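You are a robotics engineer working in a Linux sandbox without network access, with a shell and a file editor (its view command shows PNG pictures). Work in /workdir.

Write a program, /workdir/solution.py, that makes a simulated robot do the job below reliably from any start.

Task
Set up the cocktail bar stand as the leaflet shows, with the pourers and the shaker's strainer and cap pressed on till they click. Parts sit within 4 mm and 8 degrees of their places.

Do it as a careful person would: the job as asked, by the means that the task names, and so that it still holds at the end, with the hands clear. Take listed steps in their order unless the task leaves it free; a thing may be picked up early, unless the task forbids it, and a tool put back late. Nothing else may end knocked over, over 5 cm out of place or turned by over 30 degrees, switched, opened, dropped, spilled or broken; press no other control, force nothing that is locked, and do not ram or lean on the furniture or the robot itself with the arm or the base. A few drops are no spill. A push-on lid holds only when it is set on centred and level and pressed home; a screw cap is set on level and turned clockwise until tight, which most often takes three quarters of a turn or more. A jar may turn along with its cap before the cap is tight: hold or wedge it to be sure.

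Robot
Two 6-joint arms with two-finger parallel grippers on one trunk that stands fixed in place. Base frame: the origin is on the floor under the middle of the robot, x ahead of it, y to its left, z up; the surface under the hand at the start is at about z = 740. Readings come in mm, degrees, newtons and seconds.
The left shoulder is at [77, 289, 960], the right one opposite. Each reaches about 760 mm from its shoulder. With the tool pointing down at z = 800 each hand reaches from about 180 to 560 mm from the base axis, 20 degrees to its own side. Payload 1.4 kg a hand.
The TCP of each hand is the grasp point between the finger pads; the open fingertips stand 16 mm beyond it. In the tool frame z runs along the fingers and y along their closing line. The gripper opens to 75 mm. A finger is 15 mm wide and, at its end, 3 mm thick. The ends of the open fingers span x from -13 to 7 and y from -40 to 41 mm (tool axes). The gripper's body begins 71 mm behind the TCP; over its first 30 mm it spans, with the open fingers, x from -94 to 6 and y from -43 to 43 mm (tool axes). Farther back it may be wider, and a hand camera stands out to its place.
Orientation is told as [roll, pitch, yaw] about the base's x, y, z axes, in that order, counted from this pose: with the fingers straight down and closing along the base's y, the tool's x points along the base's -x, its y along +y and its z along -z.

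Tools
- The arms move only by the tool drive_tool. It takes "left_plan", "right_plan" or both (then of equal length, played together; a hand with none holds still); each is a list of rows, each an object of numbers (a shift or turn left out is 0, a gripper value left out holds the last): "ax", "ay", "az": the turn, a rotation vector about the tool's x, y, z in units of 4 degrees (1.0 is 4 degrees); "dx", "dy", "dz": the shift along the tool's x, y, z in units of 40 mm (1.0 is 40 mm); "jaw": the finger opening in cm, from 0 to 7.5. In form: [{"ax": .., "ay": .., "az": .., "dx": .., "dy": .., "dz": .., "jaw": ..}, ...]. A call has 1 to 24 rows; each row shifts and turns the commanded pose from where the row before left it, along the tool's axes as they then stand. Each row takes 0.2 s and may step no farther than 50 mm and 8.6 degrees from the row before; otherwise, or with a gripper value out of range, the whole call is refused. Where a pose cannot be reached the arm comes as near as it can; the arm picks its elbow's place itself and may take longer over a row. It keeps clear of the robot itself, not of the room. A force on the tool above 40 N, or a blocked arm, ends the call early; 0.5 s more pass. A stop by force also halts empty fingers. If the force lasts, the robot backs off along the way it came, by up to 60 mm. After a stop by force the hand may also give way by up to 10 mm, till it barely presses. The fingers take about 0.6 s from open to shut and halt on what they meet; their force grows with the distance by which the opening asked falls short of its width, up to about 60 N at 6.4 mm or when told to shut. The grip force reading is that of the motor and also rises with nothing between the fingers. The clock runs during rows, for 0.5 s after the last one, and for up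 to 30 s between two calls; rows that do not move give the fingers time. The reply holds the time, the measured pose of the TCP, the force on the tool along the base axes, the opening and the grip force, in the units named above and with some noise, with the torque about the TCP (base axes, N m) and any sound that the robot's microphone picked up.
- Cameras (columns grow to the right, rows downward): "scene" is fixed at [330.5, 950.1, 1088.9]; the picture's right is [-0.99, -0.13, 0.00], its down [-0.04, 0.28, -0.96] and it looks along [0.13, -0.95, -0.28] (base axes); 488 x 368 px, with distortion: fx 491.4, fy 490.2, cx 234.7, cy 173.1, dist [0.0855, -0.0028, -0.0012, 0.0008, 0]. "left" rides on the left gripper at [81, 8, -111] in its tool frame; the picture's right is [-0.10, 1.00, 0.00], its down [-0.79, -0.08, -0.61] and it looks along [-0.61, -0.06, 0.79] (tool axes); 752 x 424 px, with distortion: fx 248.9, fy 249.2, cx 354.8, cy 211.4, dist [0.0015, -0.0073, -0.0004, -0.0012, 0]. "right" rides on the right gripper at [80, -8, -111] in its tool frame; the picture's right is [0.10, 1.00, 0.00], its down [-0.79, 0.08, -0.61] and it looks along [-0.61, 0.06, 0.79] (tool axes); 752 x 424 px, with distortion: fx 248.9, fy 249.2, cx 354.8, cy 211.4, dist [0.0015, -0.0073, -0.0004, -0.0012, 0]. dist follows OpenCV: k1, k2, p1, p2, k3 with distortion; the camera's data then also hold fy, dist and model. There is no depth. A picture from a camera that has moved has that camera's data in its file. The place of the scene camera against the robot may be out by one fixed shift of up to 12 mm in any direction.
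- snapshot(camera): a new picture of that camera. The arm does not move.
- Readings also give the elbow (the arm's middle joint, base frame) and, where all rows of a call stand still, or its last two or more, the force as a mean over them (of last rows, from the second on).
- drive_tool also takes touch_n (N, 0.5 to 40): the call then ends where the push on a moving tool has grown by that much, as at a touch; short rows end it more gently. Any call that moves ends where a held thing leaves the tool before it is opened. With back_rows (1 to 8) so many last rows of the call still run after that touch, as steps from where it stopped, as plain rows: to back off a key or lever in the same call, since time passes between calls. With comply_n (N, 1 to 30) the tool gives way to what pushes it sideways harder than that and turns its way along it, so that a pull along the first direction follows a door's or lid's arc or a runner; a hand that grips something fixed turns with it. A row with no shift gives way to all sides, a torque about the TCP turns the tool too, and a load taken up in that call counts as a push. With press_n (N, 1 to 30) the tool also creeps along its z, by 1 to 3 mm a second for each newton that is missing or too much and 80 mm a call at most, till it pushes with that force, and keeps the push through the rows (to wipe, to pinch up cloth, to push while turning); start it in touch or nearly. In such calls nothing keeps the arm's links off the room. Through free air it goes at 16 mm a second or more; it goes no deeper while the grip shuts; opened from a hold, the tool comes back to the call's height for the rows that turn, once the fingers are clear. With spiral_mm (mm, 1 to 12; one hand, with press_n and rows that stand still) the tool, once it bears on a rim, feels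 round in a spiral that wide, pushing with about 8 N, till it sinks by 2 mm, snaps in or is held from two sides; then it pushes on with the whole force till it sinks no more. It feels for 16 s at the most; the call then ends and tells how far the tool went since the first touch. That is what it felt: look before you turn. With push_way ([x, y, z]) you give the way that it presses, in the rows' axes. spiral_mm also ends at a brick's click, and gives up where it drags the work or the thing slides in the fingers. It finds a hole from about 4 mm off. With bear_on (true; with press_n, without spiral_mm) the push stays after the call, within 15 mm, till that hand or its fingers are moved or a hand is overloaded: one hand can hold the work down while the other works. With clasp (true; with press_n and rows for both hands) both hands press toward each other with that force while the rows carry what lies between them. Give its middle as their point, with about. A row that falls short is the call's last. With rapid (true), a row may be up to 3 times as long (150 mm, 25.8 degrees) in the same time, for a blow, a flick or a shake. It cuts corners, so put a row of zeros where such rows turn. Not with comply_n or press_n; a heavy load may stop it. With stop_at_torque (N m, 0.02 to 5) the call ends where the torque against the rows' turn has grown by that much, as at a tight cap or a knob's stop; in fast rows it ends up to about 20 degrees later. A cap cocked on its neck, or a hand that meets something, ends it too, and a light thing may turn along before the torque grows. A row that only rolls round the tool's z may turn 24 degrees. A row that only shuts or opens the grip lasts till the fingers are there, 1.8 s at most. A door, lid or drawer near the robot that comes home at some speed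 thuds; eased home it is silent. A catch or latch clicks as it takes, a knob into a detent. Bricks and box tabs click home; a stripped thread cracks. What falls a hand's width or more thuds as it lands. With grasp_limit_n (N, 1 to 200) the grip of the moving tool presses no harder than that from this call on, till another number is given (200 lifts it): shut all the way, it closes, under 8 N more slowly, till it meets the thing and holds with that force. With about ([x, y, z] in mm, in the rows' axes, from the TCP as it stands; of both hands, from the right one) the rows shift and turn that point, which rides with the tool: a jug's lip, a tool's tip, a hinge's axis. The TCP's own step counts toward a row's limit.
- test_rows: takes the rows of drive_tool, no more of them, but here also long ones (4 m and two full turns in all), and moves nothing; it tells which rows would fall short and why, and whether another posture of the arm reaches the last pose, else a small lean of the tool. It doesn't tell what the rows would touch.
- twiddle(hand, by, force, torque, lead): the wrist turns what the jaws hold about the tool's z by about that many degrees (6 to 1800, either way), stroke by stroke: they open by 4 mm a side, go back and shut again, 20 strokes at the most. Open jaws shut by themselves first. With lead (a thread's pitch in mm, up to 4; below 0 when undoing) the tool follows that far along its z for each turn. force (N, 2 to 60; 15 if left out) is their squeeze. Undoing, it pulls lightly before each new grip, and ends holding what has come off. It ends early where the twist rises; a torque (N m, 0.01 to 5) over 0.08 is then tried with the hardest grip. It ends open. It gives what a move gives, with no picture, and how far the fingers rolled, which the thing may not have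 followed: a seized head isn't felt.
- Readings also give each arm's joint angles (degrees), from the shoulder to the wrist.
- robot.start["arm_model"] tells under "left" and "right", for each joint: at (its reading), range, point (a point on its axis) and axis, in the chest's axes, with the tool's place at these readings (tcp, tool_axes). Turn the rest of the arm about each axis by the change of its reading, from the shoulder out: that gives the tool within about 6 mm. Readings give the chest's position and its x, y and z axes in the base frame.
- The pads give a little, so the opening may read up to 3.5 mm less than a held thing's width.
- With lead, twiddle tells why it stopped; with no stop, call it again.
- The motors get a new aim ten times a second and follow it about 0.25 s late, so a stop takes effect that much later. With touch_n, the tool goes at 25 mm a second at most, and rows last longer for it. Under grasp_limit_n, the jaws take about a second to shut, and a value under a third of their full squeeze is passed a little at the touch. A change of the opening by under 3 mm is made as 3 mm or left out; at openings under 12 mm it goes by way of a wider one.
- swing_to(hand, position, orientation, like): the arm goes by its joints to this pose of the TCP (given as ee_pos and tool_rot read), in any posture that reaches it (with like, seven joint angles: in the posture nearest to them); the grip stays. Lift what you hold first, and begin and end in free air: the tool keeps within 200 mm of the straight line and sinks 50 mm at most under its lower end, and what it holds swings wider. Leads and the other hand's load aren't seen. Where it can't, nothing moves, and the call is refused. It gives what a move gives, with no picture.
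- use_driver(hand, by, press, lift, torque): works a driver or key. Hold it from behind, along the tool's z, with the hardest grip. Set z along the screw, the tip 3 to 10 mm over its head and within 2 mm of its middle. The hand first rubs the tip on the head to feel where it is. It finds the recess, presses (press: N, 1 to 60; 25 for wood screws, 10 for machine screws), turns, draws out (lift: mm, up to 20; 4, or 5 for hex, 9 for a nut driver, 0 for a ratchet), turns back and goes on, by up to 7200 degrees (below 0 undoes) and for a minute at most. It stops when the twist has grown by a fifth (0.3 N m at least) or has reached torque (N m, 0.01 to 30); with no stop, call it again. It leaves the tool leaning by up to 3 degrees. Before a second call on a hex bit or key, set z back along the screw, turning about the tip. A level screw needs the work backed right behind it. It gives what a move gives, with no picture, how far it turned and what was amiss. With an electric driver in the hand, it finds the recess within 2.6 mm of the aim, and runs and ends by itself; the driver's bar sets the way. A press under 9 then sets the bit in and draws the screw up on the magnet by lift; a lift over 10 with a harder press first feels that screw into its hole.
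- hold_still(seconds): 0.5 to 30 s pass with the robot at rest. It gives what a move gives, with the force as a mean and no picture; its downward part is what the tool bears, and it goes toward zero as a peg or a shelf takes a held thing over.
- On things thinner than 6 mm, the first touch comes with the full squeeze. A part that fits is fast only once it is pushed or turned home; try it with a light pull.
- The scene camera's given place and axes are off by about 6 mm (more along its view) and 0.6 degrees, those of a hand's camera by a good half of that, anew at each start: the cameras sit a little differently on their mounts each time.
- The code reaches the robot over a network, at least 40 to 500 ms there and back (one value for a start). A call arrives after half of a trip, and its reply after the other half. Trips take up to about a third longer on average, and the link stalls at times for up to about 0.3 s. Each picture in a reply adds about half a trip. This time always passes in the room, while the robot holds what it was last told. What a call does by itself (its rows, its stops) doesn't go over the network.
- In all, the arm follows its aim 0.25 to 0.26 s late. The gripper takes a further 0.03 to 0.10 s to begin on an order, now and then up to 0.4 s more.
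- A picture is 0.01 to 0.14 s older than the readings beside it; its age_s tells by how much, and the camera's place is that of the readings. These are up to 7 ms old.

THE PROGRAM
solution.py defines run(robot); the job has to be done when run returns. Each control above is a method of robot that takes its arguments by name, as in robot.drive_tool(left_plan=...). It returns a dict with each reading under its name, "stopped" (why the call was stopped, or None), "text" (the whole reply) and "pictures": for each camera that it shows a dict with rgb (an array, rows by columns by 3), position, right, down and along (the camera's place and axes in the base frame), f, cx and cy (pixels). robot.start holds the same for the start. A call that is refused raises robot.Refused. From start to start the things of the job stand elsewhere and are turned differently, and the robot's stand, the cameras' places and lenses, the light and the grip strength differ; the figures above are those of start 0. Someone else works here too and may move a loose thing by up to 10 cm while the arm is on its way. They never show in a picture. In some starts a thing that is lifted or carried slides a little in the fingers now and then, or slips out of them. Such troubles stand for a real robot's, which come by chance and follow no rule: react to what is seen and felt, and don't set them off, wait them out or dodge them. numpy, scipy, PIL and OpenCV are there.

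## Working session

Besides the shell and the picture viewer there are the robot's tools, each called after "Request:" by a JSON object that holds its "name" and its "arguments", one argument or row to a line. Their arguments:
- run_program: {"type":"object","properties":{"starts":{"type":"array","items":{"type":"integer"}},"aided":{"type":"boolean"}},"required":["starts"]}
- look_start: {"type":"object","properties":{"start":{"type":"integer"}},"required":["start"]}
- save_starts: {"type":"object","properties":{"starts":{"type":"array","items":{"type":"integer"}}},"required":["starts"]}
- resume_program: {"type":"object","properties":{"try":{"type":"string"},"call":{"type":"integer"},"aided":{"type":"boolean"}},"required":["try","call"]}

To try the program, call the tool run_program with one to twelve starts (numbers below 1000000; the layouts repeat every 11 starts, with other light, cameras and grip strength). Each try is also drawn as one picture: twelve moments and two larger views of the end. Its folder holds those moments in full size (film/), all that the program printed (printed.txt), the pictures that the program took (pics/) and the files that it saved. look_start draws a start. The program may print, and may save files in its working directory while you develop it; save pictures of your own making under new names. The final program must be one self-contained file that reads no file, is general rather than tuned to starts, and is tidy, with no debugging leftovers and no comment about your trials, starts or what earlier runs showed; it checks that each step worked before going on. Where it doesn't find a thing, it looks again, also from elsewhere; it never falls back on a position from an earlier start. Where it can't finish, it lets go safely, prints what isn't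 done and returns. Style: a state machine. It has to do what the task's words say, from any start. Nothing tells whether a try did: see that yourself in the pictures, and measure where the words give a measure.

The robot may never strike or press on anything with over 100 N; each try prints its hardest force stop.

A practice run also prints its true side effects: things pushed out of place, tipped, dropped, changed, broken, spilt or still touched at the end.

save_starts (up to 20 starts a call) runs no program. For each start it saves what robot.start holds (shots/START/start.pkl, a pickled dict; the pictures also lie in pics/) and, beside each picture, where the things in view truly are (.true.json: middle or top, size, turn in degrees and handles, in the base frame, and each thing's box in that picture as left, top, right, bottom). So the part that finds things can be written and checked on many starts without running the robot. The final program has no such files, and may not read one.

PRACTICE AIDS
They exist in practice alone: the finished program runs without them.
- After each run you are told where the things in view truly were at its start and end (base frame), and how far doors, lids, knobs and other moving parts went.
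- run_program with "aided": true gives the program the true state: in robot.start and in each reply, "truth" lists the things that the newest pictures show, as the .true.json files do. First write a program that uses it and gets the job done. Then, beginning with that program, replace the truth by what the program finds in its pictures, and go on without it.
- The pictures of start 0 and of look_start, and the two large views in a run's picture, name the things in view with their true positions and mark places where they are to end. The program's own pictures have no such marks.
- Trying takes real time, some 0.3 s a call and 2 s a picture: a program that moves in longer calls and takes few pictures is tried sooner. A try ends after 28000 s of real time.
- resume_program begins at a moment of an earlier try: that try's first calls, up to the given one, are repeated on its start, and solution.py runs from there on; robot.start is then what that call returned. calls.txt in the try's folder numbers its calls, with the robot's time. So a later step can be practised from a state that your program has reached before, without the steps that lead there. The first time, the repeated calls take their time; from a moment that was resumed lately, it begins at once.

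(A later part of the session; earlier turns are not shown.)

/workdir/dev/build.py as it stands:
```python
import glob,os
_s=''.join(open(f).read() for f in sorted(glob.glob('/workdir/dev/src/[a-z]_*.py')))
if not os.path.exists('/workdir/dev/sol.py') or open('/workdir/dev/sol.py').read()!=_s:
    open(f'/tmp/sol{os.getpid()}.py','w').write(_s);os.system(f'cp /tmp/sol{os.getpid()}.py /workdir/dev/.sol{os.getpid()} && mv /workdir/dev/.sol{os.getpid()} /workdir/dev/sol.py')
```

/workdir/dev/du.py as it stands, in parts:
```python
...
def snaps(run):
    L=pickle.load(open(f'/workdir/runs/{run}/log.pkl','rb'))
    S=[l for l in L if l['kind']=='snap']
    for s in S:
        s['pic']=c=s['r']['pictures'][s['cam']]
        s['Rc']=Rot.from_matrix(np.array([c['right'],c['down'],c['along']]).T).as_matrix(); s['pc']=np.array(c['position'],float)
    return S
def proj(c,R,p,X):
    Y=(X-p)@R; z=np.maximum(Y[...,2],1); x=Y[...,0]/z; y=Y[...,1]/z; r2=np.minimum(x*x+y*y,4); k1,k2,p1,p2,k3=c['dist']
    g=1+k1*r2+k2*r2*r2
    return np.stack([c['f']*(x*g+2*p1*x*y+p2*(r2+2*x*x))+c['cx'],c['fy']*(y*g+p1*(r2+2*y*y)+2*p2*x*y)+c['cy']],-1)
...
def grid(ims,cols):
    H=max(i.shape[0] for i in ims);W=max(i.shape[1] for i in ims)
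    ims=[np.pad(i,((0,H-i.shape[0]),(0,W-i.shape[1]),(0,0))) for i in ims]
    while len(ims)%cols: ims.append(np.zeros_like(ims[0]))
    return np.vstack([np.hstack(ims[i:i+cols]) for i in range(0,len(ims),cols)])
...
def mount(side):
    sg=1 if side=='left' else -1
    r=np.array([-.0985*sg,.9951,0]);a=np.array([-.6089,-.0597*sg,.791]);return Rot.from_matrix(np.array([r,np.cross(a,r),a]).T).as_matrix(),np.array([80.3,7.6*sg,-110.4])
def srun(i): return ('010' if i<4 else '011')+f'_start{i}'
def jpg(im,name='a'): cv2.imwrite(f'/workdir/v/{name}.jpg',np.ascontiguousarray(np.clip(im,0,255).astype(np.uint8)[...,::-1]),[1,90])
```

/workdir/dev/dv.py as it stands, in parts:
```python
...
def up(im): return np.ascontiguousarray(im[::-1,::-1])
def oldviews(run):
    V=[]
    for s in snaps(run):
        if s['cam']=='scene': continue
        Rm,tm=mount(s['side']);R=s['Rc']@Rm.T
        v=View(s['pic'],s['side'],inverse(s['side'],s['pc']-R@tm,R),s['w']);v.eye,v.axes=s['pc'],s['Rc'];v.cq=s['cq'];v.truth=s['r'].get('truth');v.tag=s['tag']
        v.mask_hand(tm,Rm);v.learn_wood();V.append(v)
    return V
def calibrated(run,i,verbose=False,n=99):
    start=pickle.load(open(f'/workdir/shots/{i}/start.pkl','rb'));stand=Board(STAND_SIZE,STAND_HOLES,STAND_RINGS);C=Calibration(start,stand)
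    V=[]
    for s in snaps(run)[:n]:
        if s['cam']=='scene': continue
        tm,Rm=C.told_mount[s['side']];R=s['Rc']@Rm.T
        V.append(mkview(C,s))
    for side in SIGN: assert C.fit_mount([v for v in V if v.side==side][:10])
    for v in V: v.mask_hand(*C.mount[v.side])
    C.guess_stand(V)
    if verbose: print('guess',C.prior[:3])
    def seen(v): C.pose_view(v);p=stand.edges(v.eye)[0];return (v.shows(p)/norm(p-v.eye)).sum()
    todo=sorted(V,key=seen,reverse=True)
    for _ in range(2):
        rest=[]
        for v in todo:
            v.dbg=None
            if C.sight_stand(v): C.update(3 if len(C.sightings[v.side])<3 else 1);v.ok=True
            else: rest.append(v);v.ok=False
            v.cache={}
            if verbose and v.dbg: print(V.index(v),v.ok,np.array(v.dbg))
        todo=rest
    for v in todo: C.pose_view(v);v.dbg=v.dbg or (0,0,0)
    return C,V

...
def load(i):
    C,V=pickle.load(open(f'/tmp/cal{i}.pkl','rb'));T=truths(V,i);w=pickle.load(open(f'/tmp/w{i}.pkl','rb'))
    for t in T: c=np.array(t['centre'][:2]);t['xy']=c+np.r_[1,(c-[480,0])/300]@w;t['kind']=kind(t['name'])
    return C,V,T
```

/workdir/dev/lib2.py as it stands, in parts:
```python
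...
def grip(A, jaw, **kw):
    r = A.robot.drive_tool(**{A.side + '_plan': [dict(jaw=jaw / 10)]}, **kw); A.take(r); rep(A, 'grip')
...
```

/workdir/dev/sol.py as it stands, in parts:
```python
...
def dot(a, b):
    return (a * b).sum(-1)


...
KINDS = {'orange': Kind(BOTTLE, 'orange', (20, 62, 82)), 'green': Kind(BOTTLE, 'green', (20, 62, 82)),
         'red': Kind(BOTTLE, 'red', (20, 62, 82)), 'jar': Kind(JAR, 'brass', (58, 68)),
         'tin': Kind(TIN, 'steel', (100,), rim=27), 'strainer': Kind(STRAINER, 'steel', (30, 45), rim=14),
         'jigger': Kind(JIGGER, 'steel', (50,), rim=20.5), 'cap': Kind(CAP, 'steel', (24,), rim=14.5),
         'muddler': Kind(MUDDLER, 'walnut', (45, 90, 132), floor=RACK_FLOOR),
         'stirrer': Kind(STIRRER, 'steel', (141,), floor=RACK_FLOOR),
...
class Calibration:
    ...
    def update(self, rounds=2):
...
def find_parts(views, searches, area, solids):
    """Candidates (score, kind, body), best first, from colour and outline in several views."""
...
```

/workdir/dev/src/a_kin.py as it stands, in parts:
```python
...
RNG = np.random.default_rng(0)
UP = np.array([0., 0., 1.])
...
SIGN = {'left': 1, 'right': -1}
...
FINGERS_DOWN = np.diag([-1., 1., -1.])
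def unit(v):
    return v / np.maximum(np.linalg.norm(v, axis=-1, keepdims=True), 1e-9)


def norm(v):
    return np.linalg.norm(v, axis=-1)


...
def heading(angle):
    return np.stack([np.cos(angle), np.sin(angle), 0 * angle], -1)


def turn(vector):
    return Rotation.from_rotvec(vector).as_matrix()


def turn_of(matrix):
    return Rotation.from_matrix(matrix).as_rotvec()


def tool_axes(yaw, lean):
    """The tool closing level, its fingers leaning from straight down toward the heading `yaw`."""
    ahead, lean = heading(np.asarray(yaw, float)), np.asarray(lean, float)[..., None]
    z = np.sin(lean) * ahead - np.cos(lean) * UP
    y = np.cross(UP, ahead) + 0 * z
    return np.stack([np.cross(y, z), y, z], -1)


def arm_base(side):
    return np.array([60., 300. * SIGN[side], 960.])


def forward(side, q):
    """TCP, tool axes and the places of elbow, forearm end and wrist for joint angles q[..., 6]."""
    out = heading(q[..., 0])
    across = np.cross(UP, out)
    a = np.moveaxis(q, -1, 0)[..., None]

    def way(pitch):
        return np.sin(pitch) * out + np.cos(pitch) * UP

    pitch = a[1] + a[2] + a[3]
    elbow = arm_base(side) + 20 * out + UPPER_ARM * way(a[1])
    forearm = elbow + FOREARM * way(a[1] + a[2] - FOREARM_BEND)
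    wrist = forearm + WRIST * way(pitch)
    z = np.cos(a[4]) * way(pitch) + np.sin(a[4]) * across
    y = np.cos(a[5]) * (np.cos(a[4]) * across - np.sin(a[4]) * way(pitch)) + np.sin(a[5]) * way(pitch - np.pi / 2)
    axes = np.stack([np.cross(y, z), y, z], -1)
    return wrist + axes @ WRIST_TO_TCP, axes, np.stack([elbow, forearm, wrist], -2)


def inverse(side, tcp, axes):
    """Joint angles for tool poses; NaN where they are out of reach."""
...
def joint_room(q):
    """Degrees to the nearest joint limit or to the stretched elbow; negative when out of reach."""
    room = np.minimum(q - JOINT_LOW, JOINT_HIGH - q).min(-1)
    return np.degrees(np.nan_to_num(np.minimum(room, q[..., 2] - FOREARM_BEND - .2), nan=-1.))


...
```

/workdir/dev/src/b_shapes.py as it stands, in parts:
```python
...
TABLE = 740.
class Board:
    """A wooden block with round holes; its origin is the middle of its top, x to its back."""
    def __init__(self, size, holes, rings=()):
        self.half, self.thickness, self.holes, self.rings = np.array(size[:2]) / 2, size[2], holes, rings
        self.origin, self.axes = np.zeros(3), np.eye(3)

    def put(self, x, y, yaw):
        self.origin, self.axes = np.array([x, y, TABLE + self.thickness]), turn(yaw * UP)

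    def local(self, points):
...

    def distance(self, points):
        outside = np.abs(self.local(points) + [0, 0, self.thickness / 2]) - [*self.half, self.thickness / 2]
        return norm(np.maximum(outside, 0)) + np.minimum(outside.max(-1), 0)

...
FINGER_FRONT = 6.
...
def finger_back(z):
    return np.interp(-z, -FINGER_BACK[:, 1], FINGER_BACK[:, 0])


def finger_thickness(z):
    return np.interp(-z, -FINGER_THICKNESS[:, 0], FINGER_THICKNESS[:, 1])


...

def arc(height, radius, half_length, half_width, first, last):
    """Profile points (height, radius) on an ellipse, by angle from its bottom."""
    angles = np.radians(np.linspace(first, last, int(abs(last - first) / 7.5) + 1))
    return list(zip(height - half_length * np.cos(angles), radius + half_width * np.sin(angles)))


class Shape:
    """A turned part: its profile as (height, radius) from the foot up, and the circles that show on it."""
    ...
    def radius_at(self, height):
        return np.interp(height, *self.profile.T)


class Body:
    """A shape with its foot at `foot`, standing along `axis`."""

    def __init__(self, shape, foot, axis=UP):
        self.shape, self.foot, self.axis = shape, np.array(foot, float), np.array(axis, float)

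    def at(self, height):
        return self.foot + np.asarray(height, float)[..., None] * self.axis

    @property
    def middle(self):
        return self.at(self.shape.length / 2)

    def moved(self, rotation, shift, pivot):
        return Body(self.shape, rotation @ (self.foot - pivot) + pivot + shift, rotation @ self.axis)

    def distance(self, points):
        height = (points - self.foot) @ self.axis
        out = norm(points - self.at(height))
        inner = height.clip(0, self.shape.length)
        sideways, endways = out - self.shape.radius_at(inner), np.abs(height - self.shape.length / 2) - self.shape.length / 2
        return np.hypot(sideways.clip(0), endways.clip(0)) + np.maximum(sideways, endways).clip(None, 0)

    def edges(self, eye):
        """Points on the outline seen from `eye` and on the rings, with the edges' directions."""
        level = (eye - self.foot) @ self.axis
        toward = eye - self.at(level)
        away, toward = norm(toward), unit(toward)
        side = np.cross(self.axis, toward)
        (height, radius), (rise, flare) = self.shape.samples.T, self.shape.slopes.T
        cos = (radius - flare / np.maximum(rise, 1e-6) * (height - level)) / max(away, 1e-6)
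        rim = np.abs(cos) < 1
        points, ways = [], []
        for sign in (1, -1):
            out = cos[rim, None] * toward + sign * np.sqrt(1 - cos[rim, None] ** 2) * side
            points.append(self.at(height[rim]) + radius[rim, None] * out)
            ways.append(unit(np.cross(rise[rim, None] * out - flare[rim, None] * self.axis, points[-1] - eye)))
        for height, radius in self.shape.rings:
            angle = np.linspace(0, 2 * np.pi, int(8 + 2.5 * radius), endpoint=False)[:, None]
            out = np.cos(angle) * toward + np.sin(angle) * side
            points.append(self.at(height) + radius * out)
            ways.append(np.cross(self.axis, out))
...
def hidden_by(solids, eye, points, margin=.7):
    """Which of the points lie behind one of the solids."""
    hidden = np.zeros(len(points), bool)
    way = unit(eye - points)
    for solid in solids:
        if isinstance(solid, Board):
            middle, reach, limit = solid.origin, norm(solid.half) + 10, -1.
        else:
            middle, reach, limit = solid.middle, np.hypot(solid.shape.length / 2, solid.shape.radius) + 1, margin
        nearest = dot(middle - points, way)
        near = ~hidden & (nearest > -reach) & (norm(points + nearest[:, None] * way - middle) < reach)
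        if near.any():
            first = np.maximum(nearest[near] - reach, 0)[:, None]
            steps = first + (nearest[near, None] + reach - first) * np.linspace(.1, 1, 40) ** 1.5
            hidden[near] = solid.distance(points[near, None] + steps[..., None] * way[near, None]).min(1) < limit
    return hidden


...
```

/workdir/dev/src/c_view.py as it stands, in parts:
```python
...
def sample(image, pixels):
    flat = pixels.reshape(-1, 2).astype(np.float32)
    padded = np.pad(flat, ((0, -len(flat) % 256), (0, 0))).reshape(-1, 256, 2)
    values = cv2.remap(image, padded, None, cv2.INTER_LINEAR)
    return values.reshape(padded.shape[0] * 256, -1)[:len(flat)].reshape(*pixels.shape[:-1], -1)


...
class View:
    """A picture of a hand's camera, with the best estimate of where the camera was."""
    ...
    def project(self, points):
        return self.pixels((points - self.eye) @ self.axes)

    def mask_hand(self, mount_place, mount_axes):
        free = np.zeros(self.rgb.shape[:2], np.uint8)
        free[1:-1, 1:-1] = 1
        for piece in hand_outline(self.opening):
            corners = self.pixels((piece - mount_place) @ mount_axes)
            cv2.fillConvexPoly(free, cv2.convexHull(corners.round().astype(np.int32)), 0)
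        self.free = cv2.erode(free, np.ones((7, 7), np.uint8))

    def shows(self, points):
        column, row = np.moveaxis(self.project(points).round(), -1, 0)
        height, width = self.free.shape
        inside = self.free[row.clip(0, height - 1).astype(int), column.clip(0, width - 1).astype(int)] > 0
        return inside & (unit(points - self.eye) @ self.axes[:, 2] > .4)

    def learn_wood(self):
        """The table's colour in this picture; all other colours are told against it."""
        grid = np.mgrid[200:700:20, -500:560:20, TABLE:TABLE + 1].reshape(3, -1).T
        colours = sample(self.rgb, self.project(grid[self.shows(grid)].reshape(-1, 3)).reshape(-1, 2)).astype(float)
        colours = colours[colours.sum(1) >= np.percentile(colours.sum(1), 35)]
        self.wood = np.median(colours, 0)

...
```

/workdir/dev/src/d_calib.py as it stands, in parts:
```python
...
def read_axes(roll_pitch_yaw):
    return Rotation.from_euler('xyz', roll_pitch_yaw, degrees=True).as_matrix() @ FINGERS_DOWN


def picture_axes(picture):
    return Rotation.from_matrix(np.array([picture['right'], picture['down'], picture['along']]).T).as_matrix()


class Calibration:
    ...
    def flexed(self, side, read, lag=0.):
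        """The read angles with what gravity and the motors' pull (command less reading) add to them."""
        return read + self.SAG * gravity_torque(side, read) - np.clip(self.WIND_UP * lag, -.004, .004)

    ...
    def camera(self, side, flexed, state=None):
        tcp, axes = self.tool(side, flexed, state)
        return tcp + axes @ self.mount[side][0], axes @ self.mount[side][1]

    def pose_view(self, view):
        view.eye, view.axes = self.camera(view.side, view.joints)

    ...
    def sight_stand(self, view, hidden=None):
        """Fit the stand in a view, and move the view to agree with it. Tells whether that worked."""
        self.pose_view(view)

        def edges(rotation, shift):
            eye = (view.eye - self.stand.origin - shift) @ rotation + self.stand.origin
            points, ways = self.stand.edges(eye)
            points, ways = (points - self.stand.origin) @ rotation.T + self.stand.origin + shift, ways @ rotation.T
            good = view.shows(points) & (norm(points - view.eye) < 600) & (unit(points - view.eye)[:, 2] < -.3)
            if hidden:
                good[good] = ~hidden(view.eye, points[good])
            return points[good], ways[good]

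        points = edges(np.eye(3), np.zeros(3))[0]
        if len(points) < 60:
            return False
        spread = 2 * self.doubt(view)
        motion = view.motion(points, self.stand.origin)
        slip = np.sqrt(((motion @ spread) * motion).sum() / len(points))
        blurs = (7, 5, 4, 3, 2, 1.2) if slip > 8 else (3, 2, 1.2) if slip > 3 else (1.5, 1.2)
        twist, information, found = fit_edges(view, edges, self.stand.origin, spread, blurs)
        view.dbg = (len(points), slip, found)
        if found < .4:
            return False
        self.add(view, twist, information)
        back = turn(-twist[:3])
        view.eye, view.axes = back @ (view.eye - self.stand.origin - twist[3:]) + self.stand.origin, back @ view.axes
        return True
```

```bash
cd /workdir/dev; python3 - <<'E'
import re
p='src/a_kin.py';s=open(p).read()
s=s.replace('''    """TCP, tool axes and the places of elbow, forearm end and wrist for joint angles q[..., 6]."""''','''    """TCP, tool axes and the places of elbow, forearm end and wrist motor for joint angles q[..., 6]."""''')
s=s.replace("np.stack([elbow, forearm, wrist], -2)","np.stack([elbow, forearm, wrist + 65 * way(pitch - np.pi / 2)], -2)")
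s=s.replace('''def tool_axes(''','''def apply(matrices, vectors):
    return np.einsum('...ij,...j->...i', matrices, vectors)


def tool_axes(''')
open(p,'w').write(s)
p='src/b_shapes.py';s=open(p).read()
old=s[s.index('class Body:'):s.index('    def distance(self, points):\n        height = (points - self.foot)')]
new='''class Body:
    """A shape with its foot at `foot`, standing along `axis` and facing `front`."""

    def __init__(self, shape, foot, axis=UP, front=(-1., .01, .01)):
        self.shape, self.foot, self.axis = shape, np.array(foot, float), np.array(axis, float)
        side = unit(np.cross(self.axis, front))
        self.front = np.cross(side, self.axis)
        self.axes = np.column_stack([self.front, side, self.axis])
        self.middle, self.reach = self.at(shape.length / 2), np.hypot(shape.length / 2, shape.radius)

    def at(self, height):
        return self.foot + np.asarray(height, float)[..., None] * self.axis

    def moved(self, rotation=np.eye(3), shift=0., pivot=0.):
        return Body(self.shape, rotation @ (self.foot - pivot) + pivot + shift, rotation @ self.axis, rotation @ self.front)

    def seen_from(self, tcp, axes):
        """The same body, told in a tool's frame."""
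        return self.moved(axes.T, -tcp, tcp)

    def carried(self, tcp, axes):
        """A body that is told in a tool's frame, as it is in the room."""
        return self.moved(axes, tcp)

    def balls(self):
        """Small balls (x, y, z, radius) that line the surface."""
        balls = []
        for height in np.linspace(2, self.shape.length - 2, int(self.shape.length / 14) + 2):
            radius = max(self.shape.radius_at(height + np.array([-4, 0, 4])).max() - 2, 0)
            out = heading(np.linspace(0, 2 * np.pi, int(radius / 2.5) + (4 if radius > 1 else 1), endpoint=False))
            balls.append(np.c_[self.at(height) + radius * out @ self.axes.T, 2 + 0 * out[:, 0]])
        return np.vstack(balls)

'''
s=s.replace(old,new)
s=s.replace('''        self.origin, self.axes = np.zeros(3), np.eye(3)

    def put(self, x, y, yaw):
        self.origin, self.axes = np.array([x, y, TABLE + self.thickness]), turn(yaw * UP)
''','''        self.origin, self.axes, self.reach = np.zeros(3), np.eye(3), norm(np.r_[self.half, self.thickness])

    @property
    def middle(self):
        return self.origin

    def put(self, x, y, yaw, floor=TABLE):
        self.origin, self.axes = np.array([x, y, floor + self.thickness]), turn(yaw * UP)
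        return self
''')
s=s.replace('''        if isinstance(solid, Board):
            middle, reach, limit = solid.origin, norm(solid.half) + 10, -1.
        else:
            middle, reach, limit = solid.middle, np.hypot(solid.shape.length / 2, solid.shape.radius) + 1, margin
''','''        middle, reach, limit = solid.middle, solid.reach + 1, -1. if isinstance(solid, Board) else margin
''')
s=s.replace('''def arc(height''','''def hand_balls(opening):
    """Balls (x, y, z, radius) in tool axes that fill the fingers, the gripper's body and the camera."""
    balls = []
    for z in (14.7, 9, 3, -4, -12, -22, -34, -47, -60):
        radius = finger_thickness(z) / 2
        count = int((FINGER_FRONT - finger_back(z)) / max(6, 2 * radius)) + 2
        balls += [(x, sign * (opening / 2 + radius), z, radius) for sign in (1, -1)
                  for x in np.linspace(FINGER_FRONT - radius, finger_back(z) + radius, count)]
    balls += [(-94, sign * (opening / 2 + 10), -66, 12) for sign in (1, -1)]
    balls += [(x, y, -82, 17) for x in (-8, -44, -80) for y in (-30, 0, 30)]
    balls += [(-44, 0, -115, 36), (-44, 0, -166, 40), (20, 0, -123, 14), (50, 0, -123, 14), (86, 0, -121, 24)]
    return np.array(balls, float)


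def arc(height''')
open(p,'w').write(s)
E
cat > src/f_move.py <<'E'


# ---------------------------------------------------------------- driving an arm

class Trouble(Exception):
    """A step went wrong in a way that a fresh look and a new try may mend."""


class Arm:
    """One arm, driven by its joints: `aim` is what the motors are told, `read` is where they have got to."""

    STIFFNESS = np.array([80., 80., 80., 10., 10., 10.])

    def __init__(self, robot, side, calibration):
        self.robot, self.side, self.calibration = robot, side, calibration
        self.take(robot.start)
        self.aim, self.clicks = self.read, 0
        # Each joint trails its aim by a bias, plus its friction in the way it last moved. Both are learnt.
        self.trail = np.radians([(0, .3), (-.3, 1.3), (-.2, .5), (0, .7), (0, .7), (0, .5)])
        self.trail_doubt = np.radians([.1, .4, .25, .25, .2, .2])[:, None, None] ** 2 * np.eye(2)

    def take(self, reply):
        self.reply = reply
        self.read = inverse(self.side, np.array(reply[f'{self.side}_ee_pos']), read_axes(reply[f'{self.side}_tool_rot']))
        self.opening = reply[f'{self.side}_width']

    def tool(self, read):
        return self.calibration.tool(self.side, self.calibration.flexed(self.side, read))

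    def joints_for(self, tcp, axes):
        return self.calibration.joints_for(self.side, tcp, axes)

    @property
    def pose(self):
        return self.calibration.tool(self.side, self.calibration.flexed(self.side, self.read, self.aim - self.read))

    def look(self):
        picture = self.robot.snapshot(camera=self.side)['pictures'][self.side]
        place, axes = self.calibration.told_mount[self.side]
        axes = picture_axes(picture) @ axes.T
        self.read = inverse(self.side, np.array(picture['position']) - axes @ place, axes)
        view = View(picture, self.side, self.calibration.flexed(self.side, self.read, self.aim - self.read), self.opening)
        self.calibration.pose_view(view)
        view.mask_hand(*self.calibration.mount[self.side])
        view.learn_wood()
        return view

    def rest(self):
        """Make the present reading the aim, which also makes the aim known after a call that ended early."""
        tcp, axes, _ = forward(self.side, self.read)
        self.aim = self.read
        self.take(self.robot.swing_to(hand=self.side, position=tcp.tolist(), like=self.reply[f'{self.side}_joint angles'],
                                      orientation=Rotation.from_matrix(axes @ FINGERS_DOWN).as_euler('xyz', True).tolist()))

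    def paced(self, path, step):
        """The path cut into rows of at most `step` mm, and of as much turn as suits that."""
        tcp, axes, _ = forward(self.side, path)
        lengths = np.maximum(norm(np.diff(tcp, axis=0)), 330 * norm(turn_of(axes[:-1].transpose(0, 2, 1) @ axes[1:])))
        along = np.r_[0, np.cumsum(lengths + 1e-6)]
        marks = np.linspace(0, along[-1], int(along[-1] / step) + 2)[1:]
        return np.column_stack([np.interp(marks, along, joint) for joint in path.T])

    def drive(self, aims, jaw=None, **options):
        """Play one row for each aim."""
        aims = np.vstack([self.paced(np.array(pair), 44) for pair in zip([self.aim, *aims], aims)])
        tcp, axes, _ = forward(self.side, np.vstack([self.aim, aims]))
        back = axes[:-1].transpose(0, 2, 1)
        steps = np.c_[apply(back, np.diff(tcp, axis=0)) / 40, np.degrees(turn_of(back @ axes[1:])) / 4]
        rows = [dict(zip(('dx', 'dy', 'dz', 'ax', 'ay', 'az'), step)) for step in steps.tolist()]
        if jaw is not None:
            rows[0]['jaw'] = float(np.clip(jaw, 0, 75)) / 10
        for first in range(0, len(rows), 24):
            self.take(self.robot.drive_tool(**{f'{self.side}_plan': rows[first:first + 24]}, **options))
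            self.clicks += 'click' in self.reply['text']
            why = self.reply['stopped'] or next((key for key in self.reply if 'reach' in key), None)
            if why:
                self.rest()
                raise Trouble(f'the {self.side} arm stopped: {why}')
        self.aim = aims[-1]

    def set_jaw(self, opening, **options):
        self.drive([self.aim], opening, **options)

    def with_friction(self, path):
        """The aims that make the joints follow `path`, and the way in which each joint moved last."""
        bias, friction = self.trail.T
        way, aims = np.clip((self.aim - self.read - bias) / friction, -1, 1), []
        for before, now in zip([self.read, *path], path):
            way = np.clip(way + (now - before) / .002, -1, 1)
            aims.append(now + bias + way * friction)
        return aims, way

    def learn_friction(self, way, moved):
        for k in np.flatnonzero(moved & (np.abs(way) == 1)):
            row, doubt = np.array([1., way[k]]), self.trail_doubt[k] + np.diag([.001, .0005]) ** 2
            gain = doubt @ row / (row @ doubt @ row + .005 ** 2)
            self.trail[k] += gain * np.clip(self.aim[k] - self.read[k] - row @ self.trail[k], -.012, .012)
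            self.trail_doubt[k] = doubt - np.outer(gain, row @ doubt)
        self.trail[:, 1] = self.trail[:, 1].clip(.003, .045)

    def follow(self, corners, step, jaw=None, free=True):
        """Go by the joints through the corners, easing into each. `free` says that nothing will be touched."""
        path, before = [], self.read
        for start, end in zip([self.read, *corners], corners):
            rows = self.paced(start + np.linspace(0, 1, 20)[:, None] * (end - start), step)
            path += [*rows[:-1], end + .25 * (np.vstack([start, rows])[-2] - end), end]
        self.trace(np.array(path), jaw, free)

    def trace(self, path, jaw=None, free=True):
        if not joint_room(path).min() > -1:
            raise Trouble(f'a move is out of the {self.side} arm\'s reach')
        aims, way = self.with_friction(path)
        before = np.vstack([self.read, path])[max(len(path) - 4, 0)]
        self.drive(aims, jaw)
        if free:
            self.learn_friction(way, way * (self.read - before) > .01)

    def line(self, tcp, axes, step, pivot=np.zeros(3)):
        """Readings along a straight move of `pivot`, a point in the tool's frame."""
        start, start_axes = self.tool(self.read)
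        rotation = turn_of(axes @ start_axes.T)
        first, last = start + start_axes @ pivot, tcp + axes @ pivot
        share = np.linspace(0, 1, int(max(norm(last - first), 200 * norm(rotation)) / step) + 2)[1:, None]
        axes = turn(share * rotation) @ start_axes
        return self.joints_for(first + share * (last - first) - axes @ pivot, axes)

    def slide(self, tcp, axes, step=8, jaw=None, free=True, pivot=np.zeros(3)):
        self.trace(self.line(tcp, axes, step, pivot), jaw, free)

    def lift(self, height, step=8):
        tcp, axes = self.tool(self.read)
        self.slide(tcp + height * UP, axes, step, free=False)

    def jacobian(self, point):
        """How a point of the tool shifts (mm) and the tool turns with each joint."""
        tcp, axes, _ = forward(self.side, self.read + 1e-5 * np.eye(7, 6))
        place = tcp + axes @ point
        return np.c_[place[:6] - place[6], turn_of(axes[:6] @ axes[6].T)].T / 1e-5

    def settle(self, tcp, axes, point=np.zeros(3), within=(1., 1., 2., .03, .03, .03), tries=8):
        """Nudge the joints until `point` of the tool is where this pose has it. Gives what is left, in tolerances."""
        for count in range(tries + 1):
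            now, now_axes = self.pose
            error = np.r_[tcp + axes @ point - now - now_axes @ point, turn_of(axes @ now_axes.T)] / within
            if norm(error) < 1 or count == tries:
                return norm(error)
            slope = self.jacobian(point) / np.array(within)[:, None]
            # Few joints should move, since each one that does may slip too far.
            choices = []
            for moving in np.mgrid[(slice(2),) * 6].reshape(6, -1).T[1:]:
                used = slope * moving
                change = np.linalg.solve(used.T @ used + np.eye(6) / .03 ** 2, used.T @ error)
                choices.append((norm(error - used @ change) ** 2 + ((used * self.SLIP) ** 2).sum(), change))
            change = min(choices, key=lambda choice: choice[0])[1]
            bias, friction = self.trail.T
            way, lag = np.sign(change), self.aim - self.read - bias
            self.drive([self.read + bias + np.where(way, way * np.maximum(way * lag, .85 * friction) + .8 * change, .8 * lag)])

    SLIP = np.radians([.08, .15, .2, .15, .1, .1])
E
cat > src/g_room.py <<'E'


# ---------------------------------------------------------------- keeping clear

PLATFORM = Board((400, 840, 70), {}).put(-40, 0, 0, floor=788)
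ARM_POSTS = [Body(Shape([(0, 60), (170, 60)]), arm_base(side) - 105 * UP) for side in SIGN]
FAR = 40.


def clearance(solids, side, joints, tcp, axes, balls):
    """For each pose, the least distance (up to FAR) from the hand's balls to the solids, and to the table."""
    links = forward(side, joints)[2][:, 1:]
    centres = np.concatenate([tcp[:, None] + balls[:, :3] @ axes.transpose(0, 2, 1), links], 1)
    radii = np.r_[balls[:, 3], 48, 42]
    gaps = np.full(len(tcp), FAR)
    for solid in solids:
        pose, ball = np.nonzero(((centres - solid.middle) ** 2).sum(-1) < (solid.reach + FAR + radii) ** 2)
        np.minimum.at(gaps, pose, solid.distance(centres[pose, ball]) - radii[ball])
    return gaps, (centres[..., 2] - radii).min(1) - TABLE


def find_path(arm, goal, solids, balls, held=None):
    """Corners of a joint path that keeps clear, with a margin that grows away from its ends."""
    ends = np.array([arm.read, goal])
    end_tcp, end_axes = arm.tool(ends)
    end_gaps = np.minimum(*clearance(solids, arm.side, ends, end_tcp, end_axes, balls))

    def cost(paths):
        share = np.linspace(0, 1, 36 // (paths.shape[1] - 1) + 1)[1:, None]
        joints = (paths[:, :-1, None] * (1 - share) + paths[:, 1:, None] * share).reshape(-1, 6)
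        tcp, axes = arm.tool(joints)
        wanted = (end_gaps - 1 + .25 * norm(tcp[:, None] - end_tcp)).min(1).clip(None, 30)
        short = (wanted - np.minimum(*clearance(solids, arm.side, joints, tcp, axes, balls))).clip(0)
        if held is not None:
            short += 100 * ((end_axes @ held.axis)[:, 2].min() - .1 - (axes @ held.axis)[:, 2]).clip(0)
        short = short.reshape(len(paths), -1)
        return short.max(1) + short.mean(1), norm(np.diff(paths, axis=1) * [1, 1, 1, .5, .5, .3]).sum(1)

    best, (least, _) = ends, cost(ends[None])
    least = least[0]
    mean, spread = np.array([[0, 0, 60., 0]] * 2), np.array([[40, 40, 50, .15]] * 2)
    for _ in range(6):
        if least < 1:
            break
        offsets = mean + spread * RNG.normal(size=(50, 2, 4))
        axes = turn((offsets[..., 3:] * end_axes[:, :, 1]).reshape(-1, 3)).reshape(-1, 2, 3, 3) @ end_axes
        corners = arm.joints_for(end_tcp + offsets[..., :3], axes)
        good = joint_room(corners).min(1) > 2
        if not good.any():
            mean, spread = .7 * mean, 1.2 * spread
            continue
        paths = np.array([[ends[0], *pair, ends[1]] for pair in corners[good]])
        short, length = cost(paths)
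        order = np.argsort(short + length)
        if short[order[0]] < least:
            best, least = paths[order[0]], short[order[0]]
        mean = offsets[good][order[:5]].mean(0)
    if least > 15:
        raise Trouble(f'no clear way for the {arm.side} arm')
    return best[1:]
E
cat > src/h_plan.py <<'E'


# ---------------------------------------------------------------- choosing how to hold a part

SPINS = turn(np.radians(np.arange(0, 360, 10))[:, None] * UP)


class Grip:
    """A way to hold a part: the part in the tool's frame, its width between the pads, and a penalty."""

    def __init__(self, held, width, penalty, spare=9.):
        self.held, self.width, self.penalty = held, width, penalty
        self.opening = min(width + 2 * spare, 75)
        self.balls = hand_balls(self.opening)

    def poses(self, body, spins=SPINS):
        """The tool's poses that hold `body` so, for each spin about the body's axis."""
        axes = body.axes @ spins @ self.held.axes.T
        return body.foot - axes @ self.held.foot, axes


def side_grip(shape, height, lean, penalty, pad=(-3., 0., 7.), spare=9.):
    """The pads on the part's sides at `height`, the fingers leaning by `lean` degrees from its axis."""
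    down = np.array([np.sin(np.radians(lean)), 0, np.cos(np.radians(lean))])
    width = 2 * shape.radius_at(height + np.arange(-8, 9)).max()
    return Grip(Body(shape, pad + height * down, -down, np.cross([0, 1, 0], down)), width, penalty, spare)


def end_grip(shape, sign, depth, penalty):
    """The pads on the two ends of a short part."""
    axis = np.array([0., sign, 0.])
    return Grip(Body(shape, [-1, 0, depth] - axis * shape.length / 2, axis, (1, 0, 0)), shape.length, penalty)


class Spot:
    """Where a part is or may be put: its body there, and how far it must rise to be free."""

    def __init__(self, body, rise, hole=None, penalty=0.):
        self.body, self.rise, self.hole, self.penalty = body, rise, hole, penalty


def hover_height(spot, grip):
    """How far the open hand must rise from its grip to be above the part."""
    top = (spot.body.at([0, spot.body.shape.length])[:, 2] + spot.body.shape.radius * norm(spot.body.axis[:2])).max()
    return np.maximum(top - grip.poses(spot.body)[0][:, 2] + 28, 30)


def stance_costs(arm, grip, spot, solids, spins=SPINS):
    """For each spin, how awkward it is for the arm to take or leave a part at a spot; infinite where it can't."""
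    tcp, axes = grip.poses(spot.body, spins)
    rise = np.maximum(hover_height(spot, grip).min(), spot.rise)
    tcp, axes = tcp + np.array([0, .35, 1])[:, None, None] * rise * UP, np.array([axes] * 3)
    joints = arm.joints_for(tcp, axes)
    room = joint_room(joints).min(0)
    good = (room > 3) & (axes[0, :, 2, 2] < -.15)
    costs = np.full(len(good), np.inf)
    if good.any():
        gap, height = clearance(solids, arm.side, joints[:, good].reshape(-1, 6), tcp[:, good].reshape(-1, 3),
                                axes[:, good].reshape(-1, 3, 3), grip.balls)
        gap, height = gap.reshape(3, -1).min(0), height.reshape(3, -1).min(0)
        posture = (joints[0, good, 4] / 1.) ** 2 + (joints[0, good, 5] / 1.8) ** 2 + 30 * axes[0, good, 2, 1] ** 2
        costs[good] = np.where((gap > 2) & (height > 1), 12 / room[good] + 12 / gap.clip(1) + posture, np.inf)
    return costs + grip.penalty / 2 + spot.penalty / 2


class Route:
    """The cheapest chain of picks and puts that gets a part to its seat, by way of spare spots if need be."""

    STEP = 8.

    def __init__(self, arms, grips, spots, solids, labelled):
        """The first spot is the seat. A labelled part must face the same way as the seat's body does."""
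        self.ways = [(arm, grip) for arm in arms for grip in grips]
        self.spots, self.solids = spots, solids
        costs = np.array([self.table(spot) for spot in spots])
        turns = np.arange(len(SPINS))
        self.plus, self.minus = (turns[:, None] + turns) % len(turns), (turns[:, None] - turns) % len(turns)
        # to_go[spot, k]: the cost from a part at that spot with its front at spin k; in_hand[way, k] likewise.
        self.to_go = np.full((len(spots), len(turns)), np.inf)
        self.to_go[0, :1 if labelled else None] = 0
        for _ in range(4):
            self.in_hand = (costs[:, :, None] + self.to_go[:, None, self.plus]).min((0, 3))
            self.to_go[1:] = self.STEP + (costs[1:, :, None] + self.in_hand[:, self.minus]).min((1, 3))

    def table(self, spot):
        return np.array([stance_costs(arm, grip, spot, self.solids) for arm, grip in self.ways])

    def first_pick(self, spot, noise=0.):
        """Cost, arm, grip and spin for taking the part where it is."""
        costs = self.table(spot) + self.in_hand[:, self.minus[0]]
        way, spin = np.unravel_index((costs + noise * RNG.random(costs.shape)).argmin(), costs.shape)
        return costs[way, spin], *self.ways[way], SPINS[spin]

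    def next_put(self, arm, grip):
        """Cost, spot and spin for a part that is held by `grip`, whose front is the part's."""
        costs = np.array([stance_costs(arm, grip, spot, self.solids) for spot in self.spots]) + self.to_go
        spot, spin = np.unravel_index(costs.argmin(), costs.shape)
        return costs[spot, spin], self.spots[spot], SPINS[spin]
E
python3 - <<'E'
import re
p='/workdir/dev/src/c_view.py';s=open(p).read()
s=s.replace('''        colours = sample(self.rgb, self.project(grid[self.shows(grid)].reshape(-1, 3)).reshape(-1, 2)).astype(float)
''','''        seen = self.shows(grid)
        colours = (sample(self.rgb, self.project(grid[seen])) if seen.sum() > 30 else self.rgb[::8, ::8].reshape(-1, 3)) + 1.
''')
open(p,'w').write(s)
p='/workdir/dev/src/d_calib.py';s=open(p).read()
s=s.replace("        view.dbg = (len(points), slip, found)\n","")
open(p,'w').write(s)
p='/workdir/dev/dv.py';s=open(p).read()
s=s.replace("            if verbose and v.dbg: print(V.index(v),v.ok,np.array(v.dbg))\n","")
open(p,'w').write(s)
E
cat > t.py <<'E'
from dv import *
V=oldviews('008_start4');ims=[]
for tag,R,H in (('wooden muddler',22,150),('shaker strainer',36,52),('cap',25,32),('steel jigger',28,56)):
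    vs=[v for v in V if v.tag==tag]
    print(tag,len(vs))
for tag in ('brass pourer','shaker strainer','cap','wooden muddler','steel jigger'):
    for s in [s for s in snaps('008_start4') if s['tag']==tag][:4]:
        from du import proj
        u=proj(s['pic'],s['Rc'],s['pc'],s['c']).astype(int);r=50 if tag!='wooden muddler' else 100
        im=np.pad(s['pic']['rgb'][...,:3],((r,r),(r,r),(0,0)))[u[1]:u[1]+2*r,u[0]:u[0]+2*r]
        ims.append(up(cv2.resize(im,(270,270),interpolation=cv2.INTER_CUBIC)))
jpg(grid(ims,4))
E
python3 t.py
```

```text
wooden muddler 0
shaker strainer 4
cap 4
steel jigger 4Traceback (most recent call last):
  File "/workdir/dev/t.py", line 11, in <module>
    ims.append(up(cv2.resize(im,(270,270),interpolation=cv2.INTER_CUBIC)))
                  ~~~~~~~~~~^^^^^^^^^^^^^^^^^^^^^^^^^^^^^^^^^^^^^^^^^^^^
cv2.error: OpenCV(4.12.0) /io/opencv/modules/imgproc/src/resize.cpp:4208: error: (-215:Assertion failed) !ssize.empty() in function 'resize'
```

View /workdir/v/a.jpg

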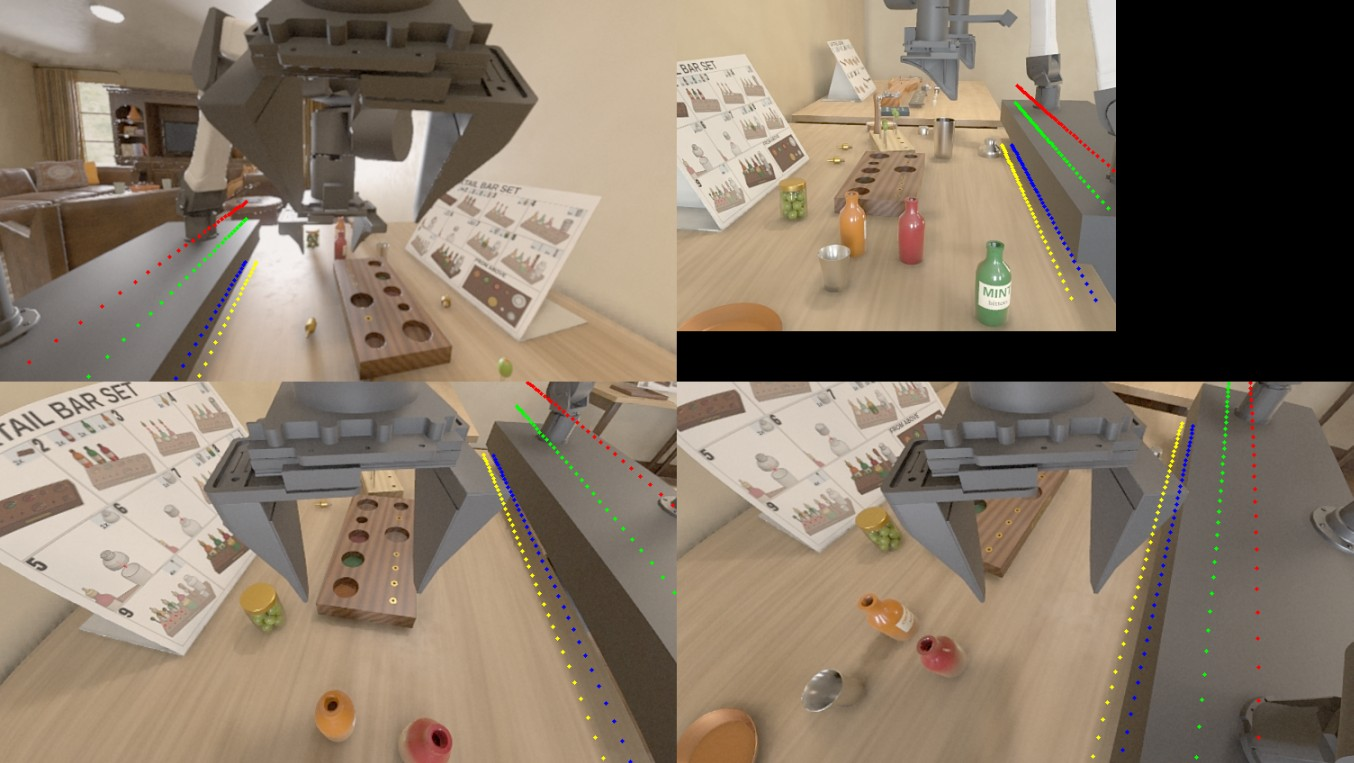

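```bash
cd /workdir/dev; cat > t.py <<'E'
from dv import *
from du import proj
ims=[]
for tag in ('brass pourer','shaker strainer','cap','steel jigger'):
    for s in [s for s in snaps('008_start4') if s['tag']==tag][:4]:
        u=proj(s['pic'],s['Rc'],s['pc'],s['c']).astype(int).clip(0,400);r=55
        im=np.pad(s['pic']['rgb'][...,:3],((r,r),(r,r),(0,0)))[u[1]:u[1]+2*r,u[0]:u[0]+2*r]
        ims.append(up(cv2.resize(im,(300,300),interpolation=cv2.INTER_CUBIC)))
jpg(grid(ims,4))
E
python3 t.py
```

```text
(no output)
```

View /workdir/v/a.jpg

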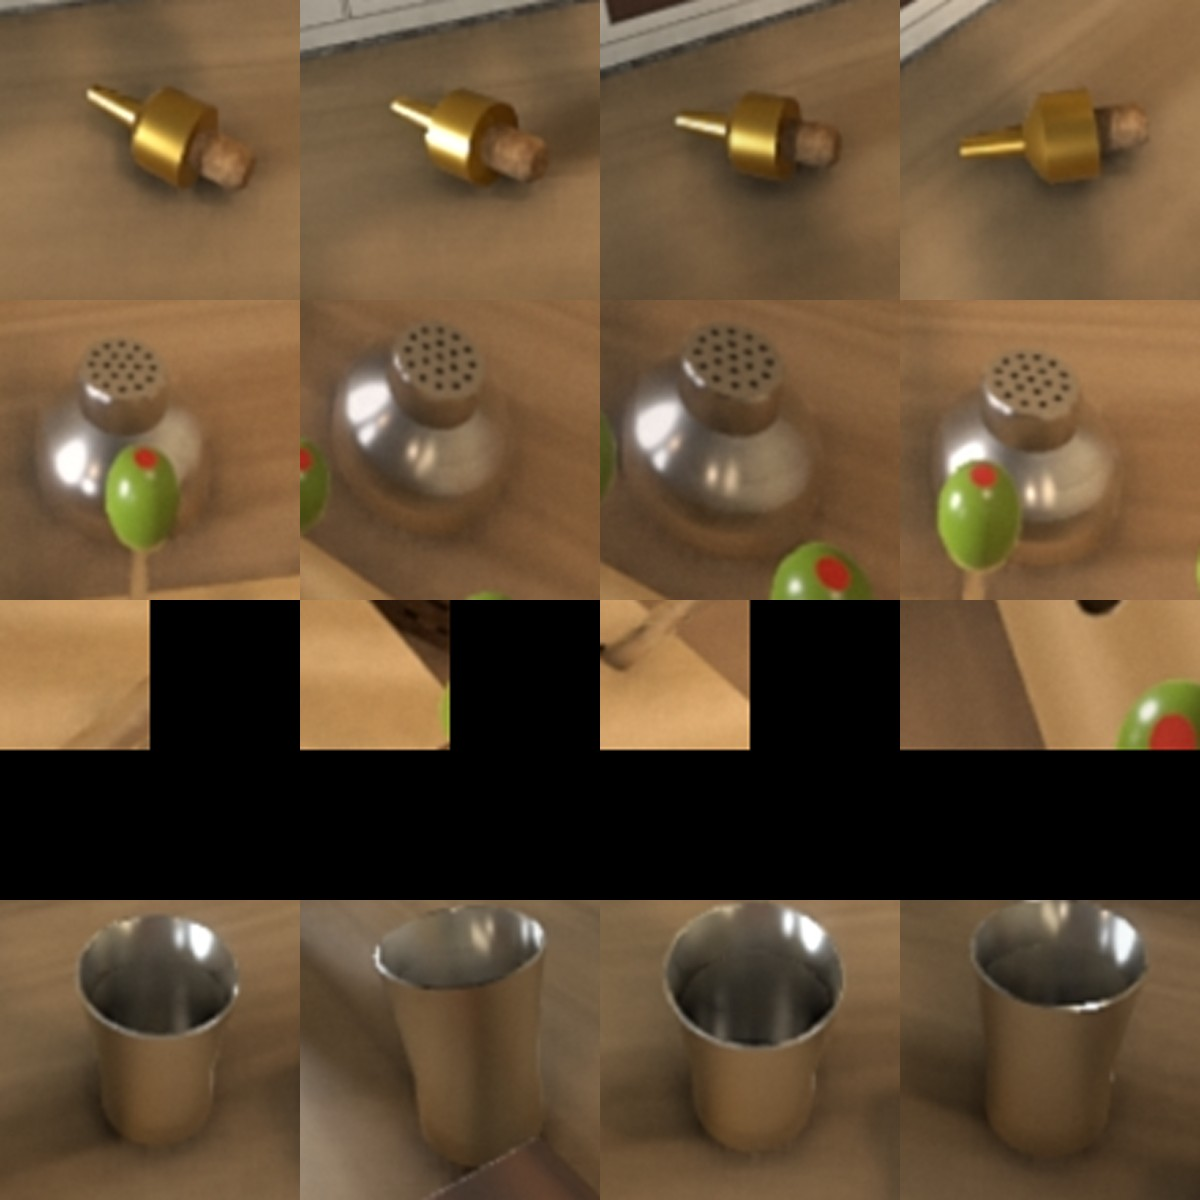

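```bash
cd /workdir/dev; cat > mkcal.py <<'E'
from dv import *
for i in map(int,sys.argv[1:]):
    C,V=calibrated(srun(i),i);C.update(3)
    for v in V: v.cache={};C.pose_view(v)
    pickle.dump((C,V),open(f'/tmp/cal{i}.pkl','wb'))
E
(python3 mkcal.py 0 1 2 3 4 & python3 mkcal.py 5 6 7 8 9 10; wait); cat > t.py <<'E'
from dv import *
ims=[]
for i in (0,1,4):
    C,V,T=load(i)
    F=find_parts(V,[(KINDS[n],False) for n in('orange','green','red')],((200,720),(-100,600)),[C.stand])
    for n in ('orange','green','red'):
        b=[b for s,k,b in F if k is KINDS[n]][0];t=[t for t in T if t['kind']==n][0]
        h,a=np.mgrid[56:0:-.35,-180:180:.8];o=heading(np.radians(a+t['yaw']-90));P=b.at(h)+20*o;tot=0;W=1e-9
        for v in V:
            w=v.shows(P)*dot(o,unit(v.eye-P)).clip(0)**6*(300/norm(v.eye-P))**6;tot=tot+w[...,None]*sample(v.rgb,v.project(P));W=W+w
        im=tot/W[...,None]
        for x in range(-180,180,30): im[-6:,int((x+180)/.8)]=255
        for y in range(10,56,10): im[int((56-y)/.35),:8]=255
        ims.append(im)
jpg(grid(ims,3))
E
time python3 t.py
```

```text
real	0m9.036s
user	0m8.966s
sys	0m0.264s
```

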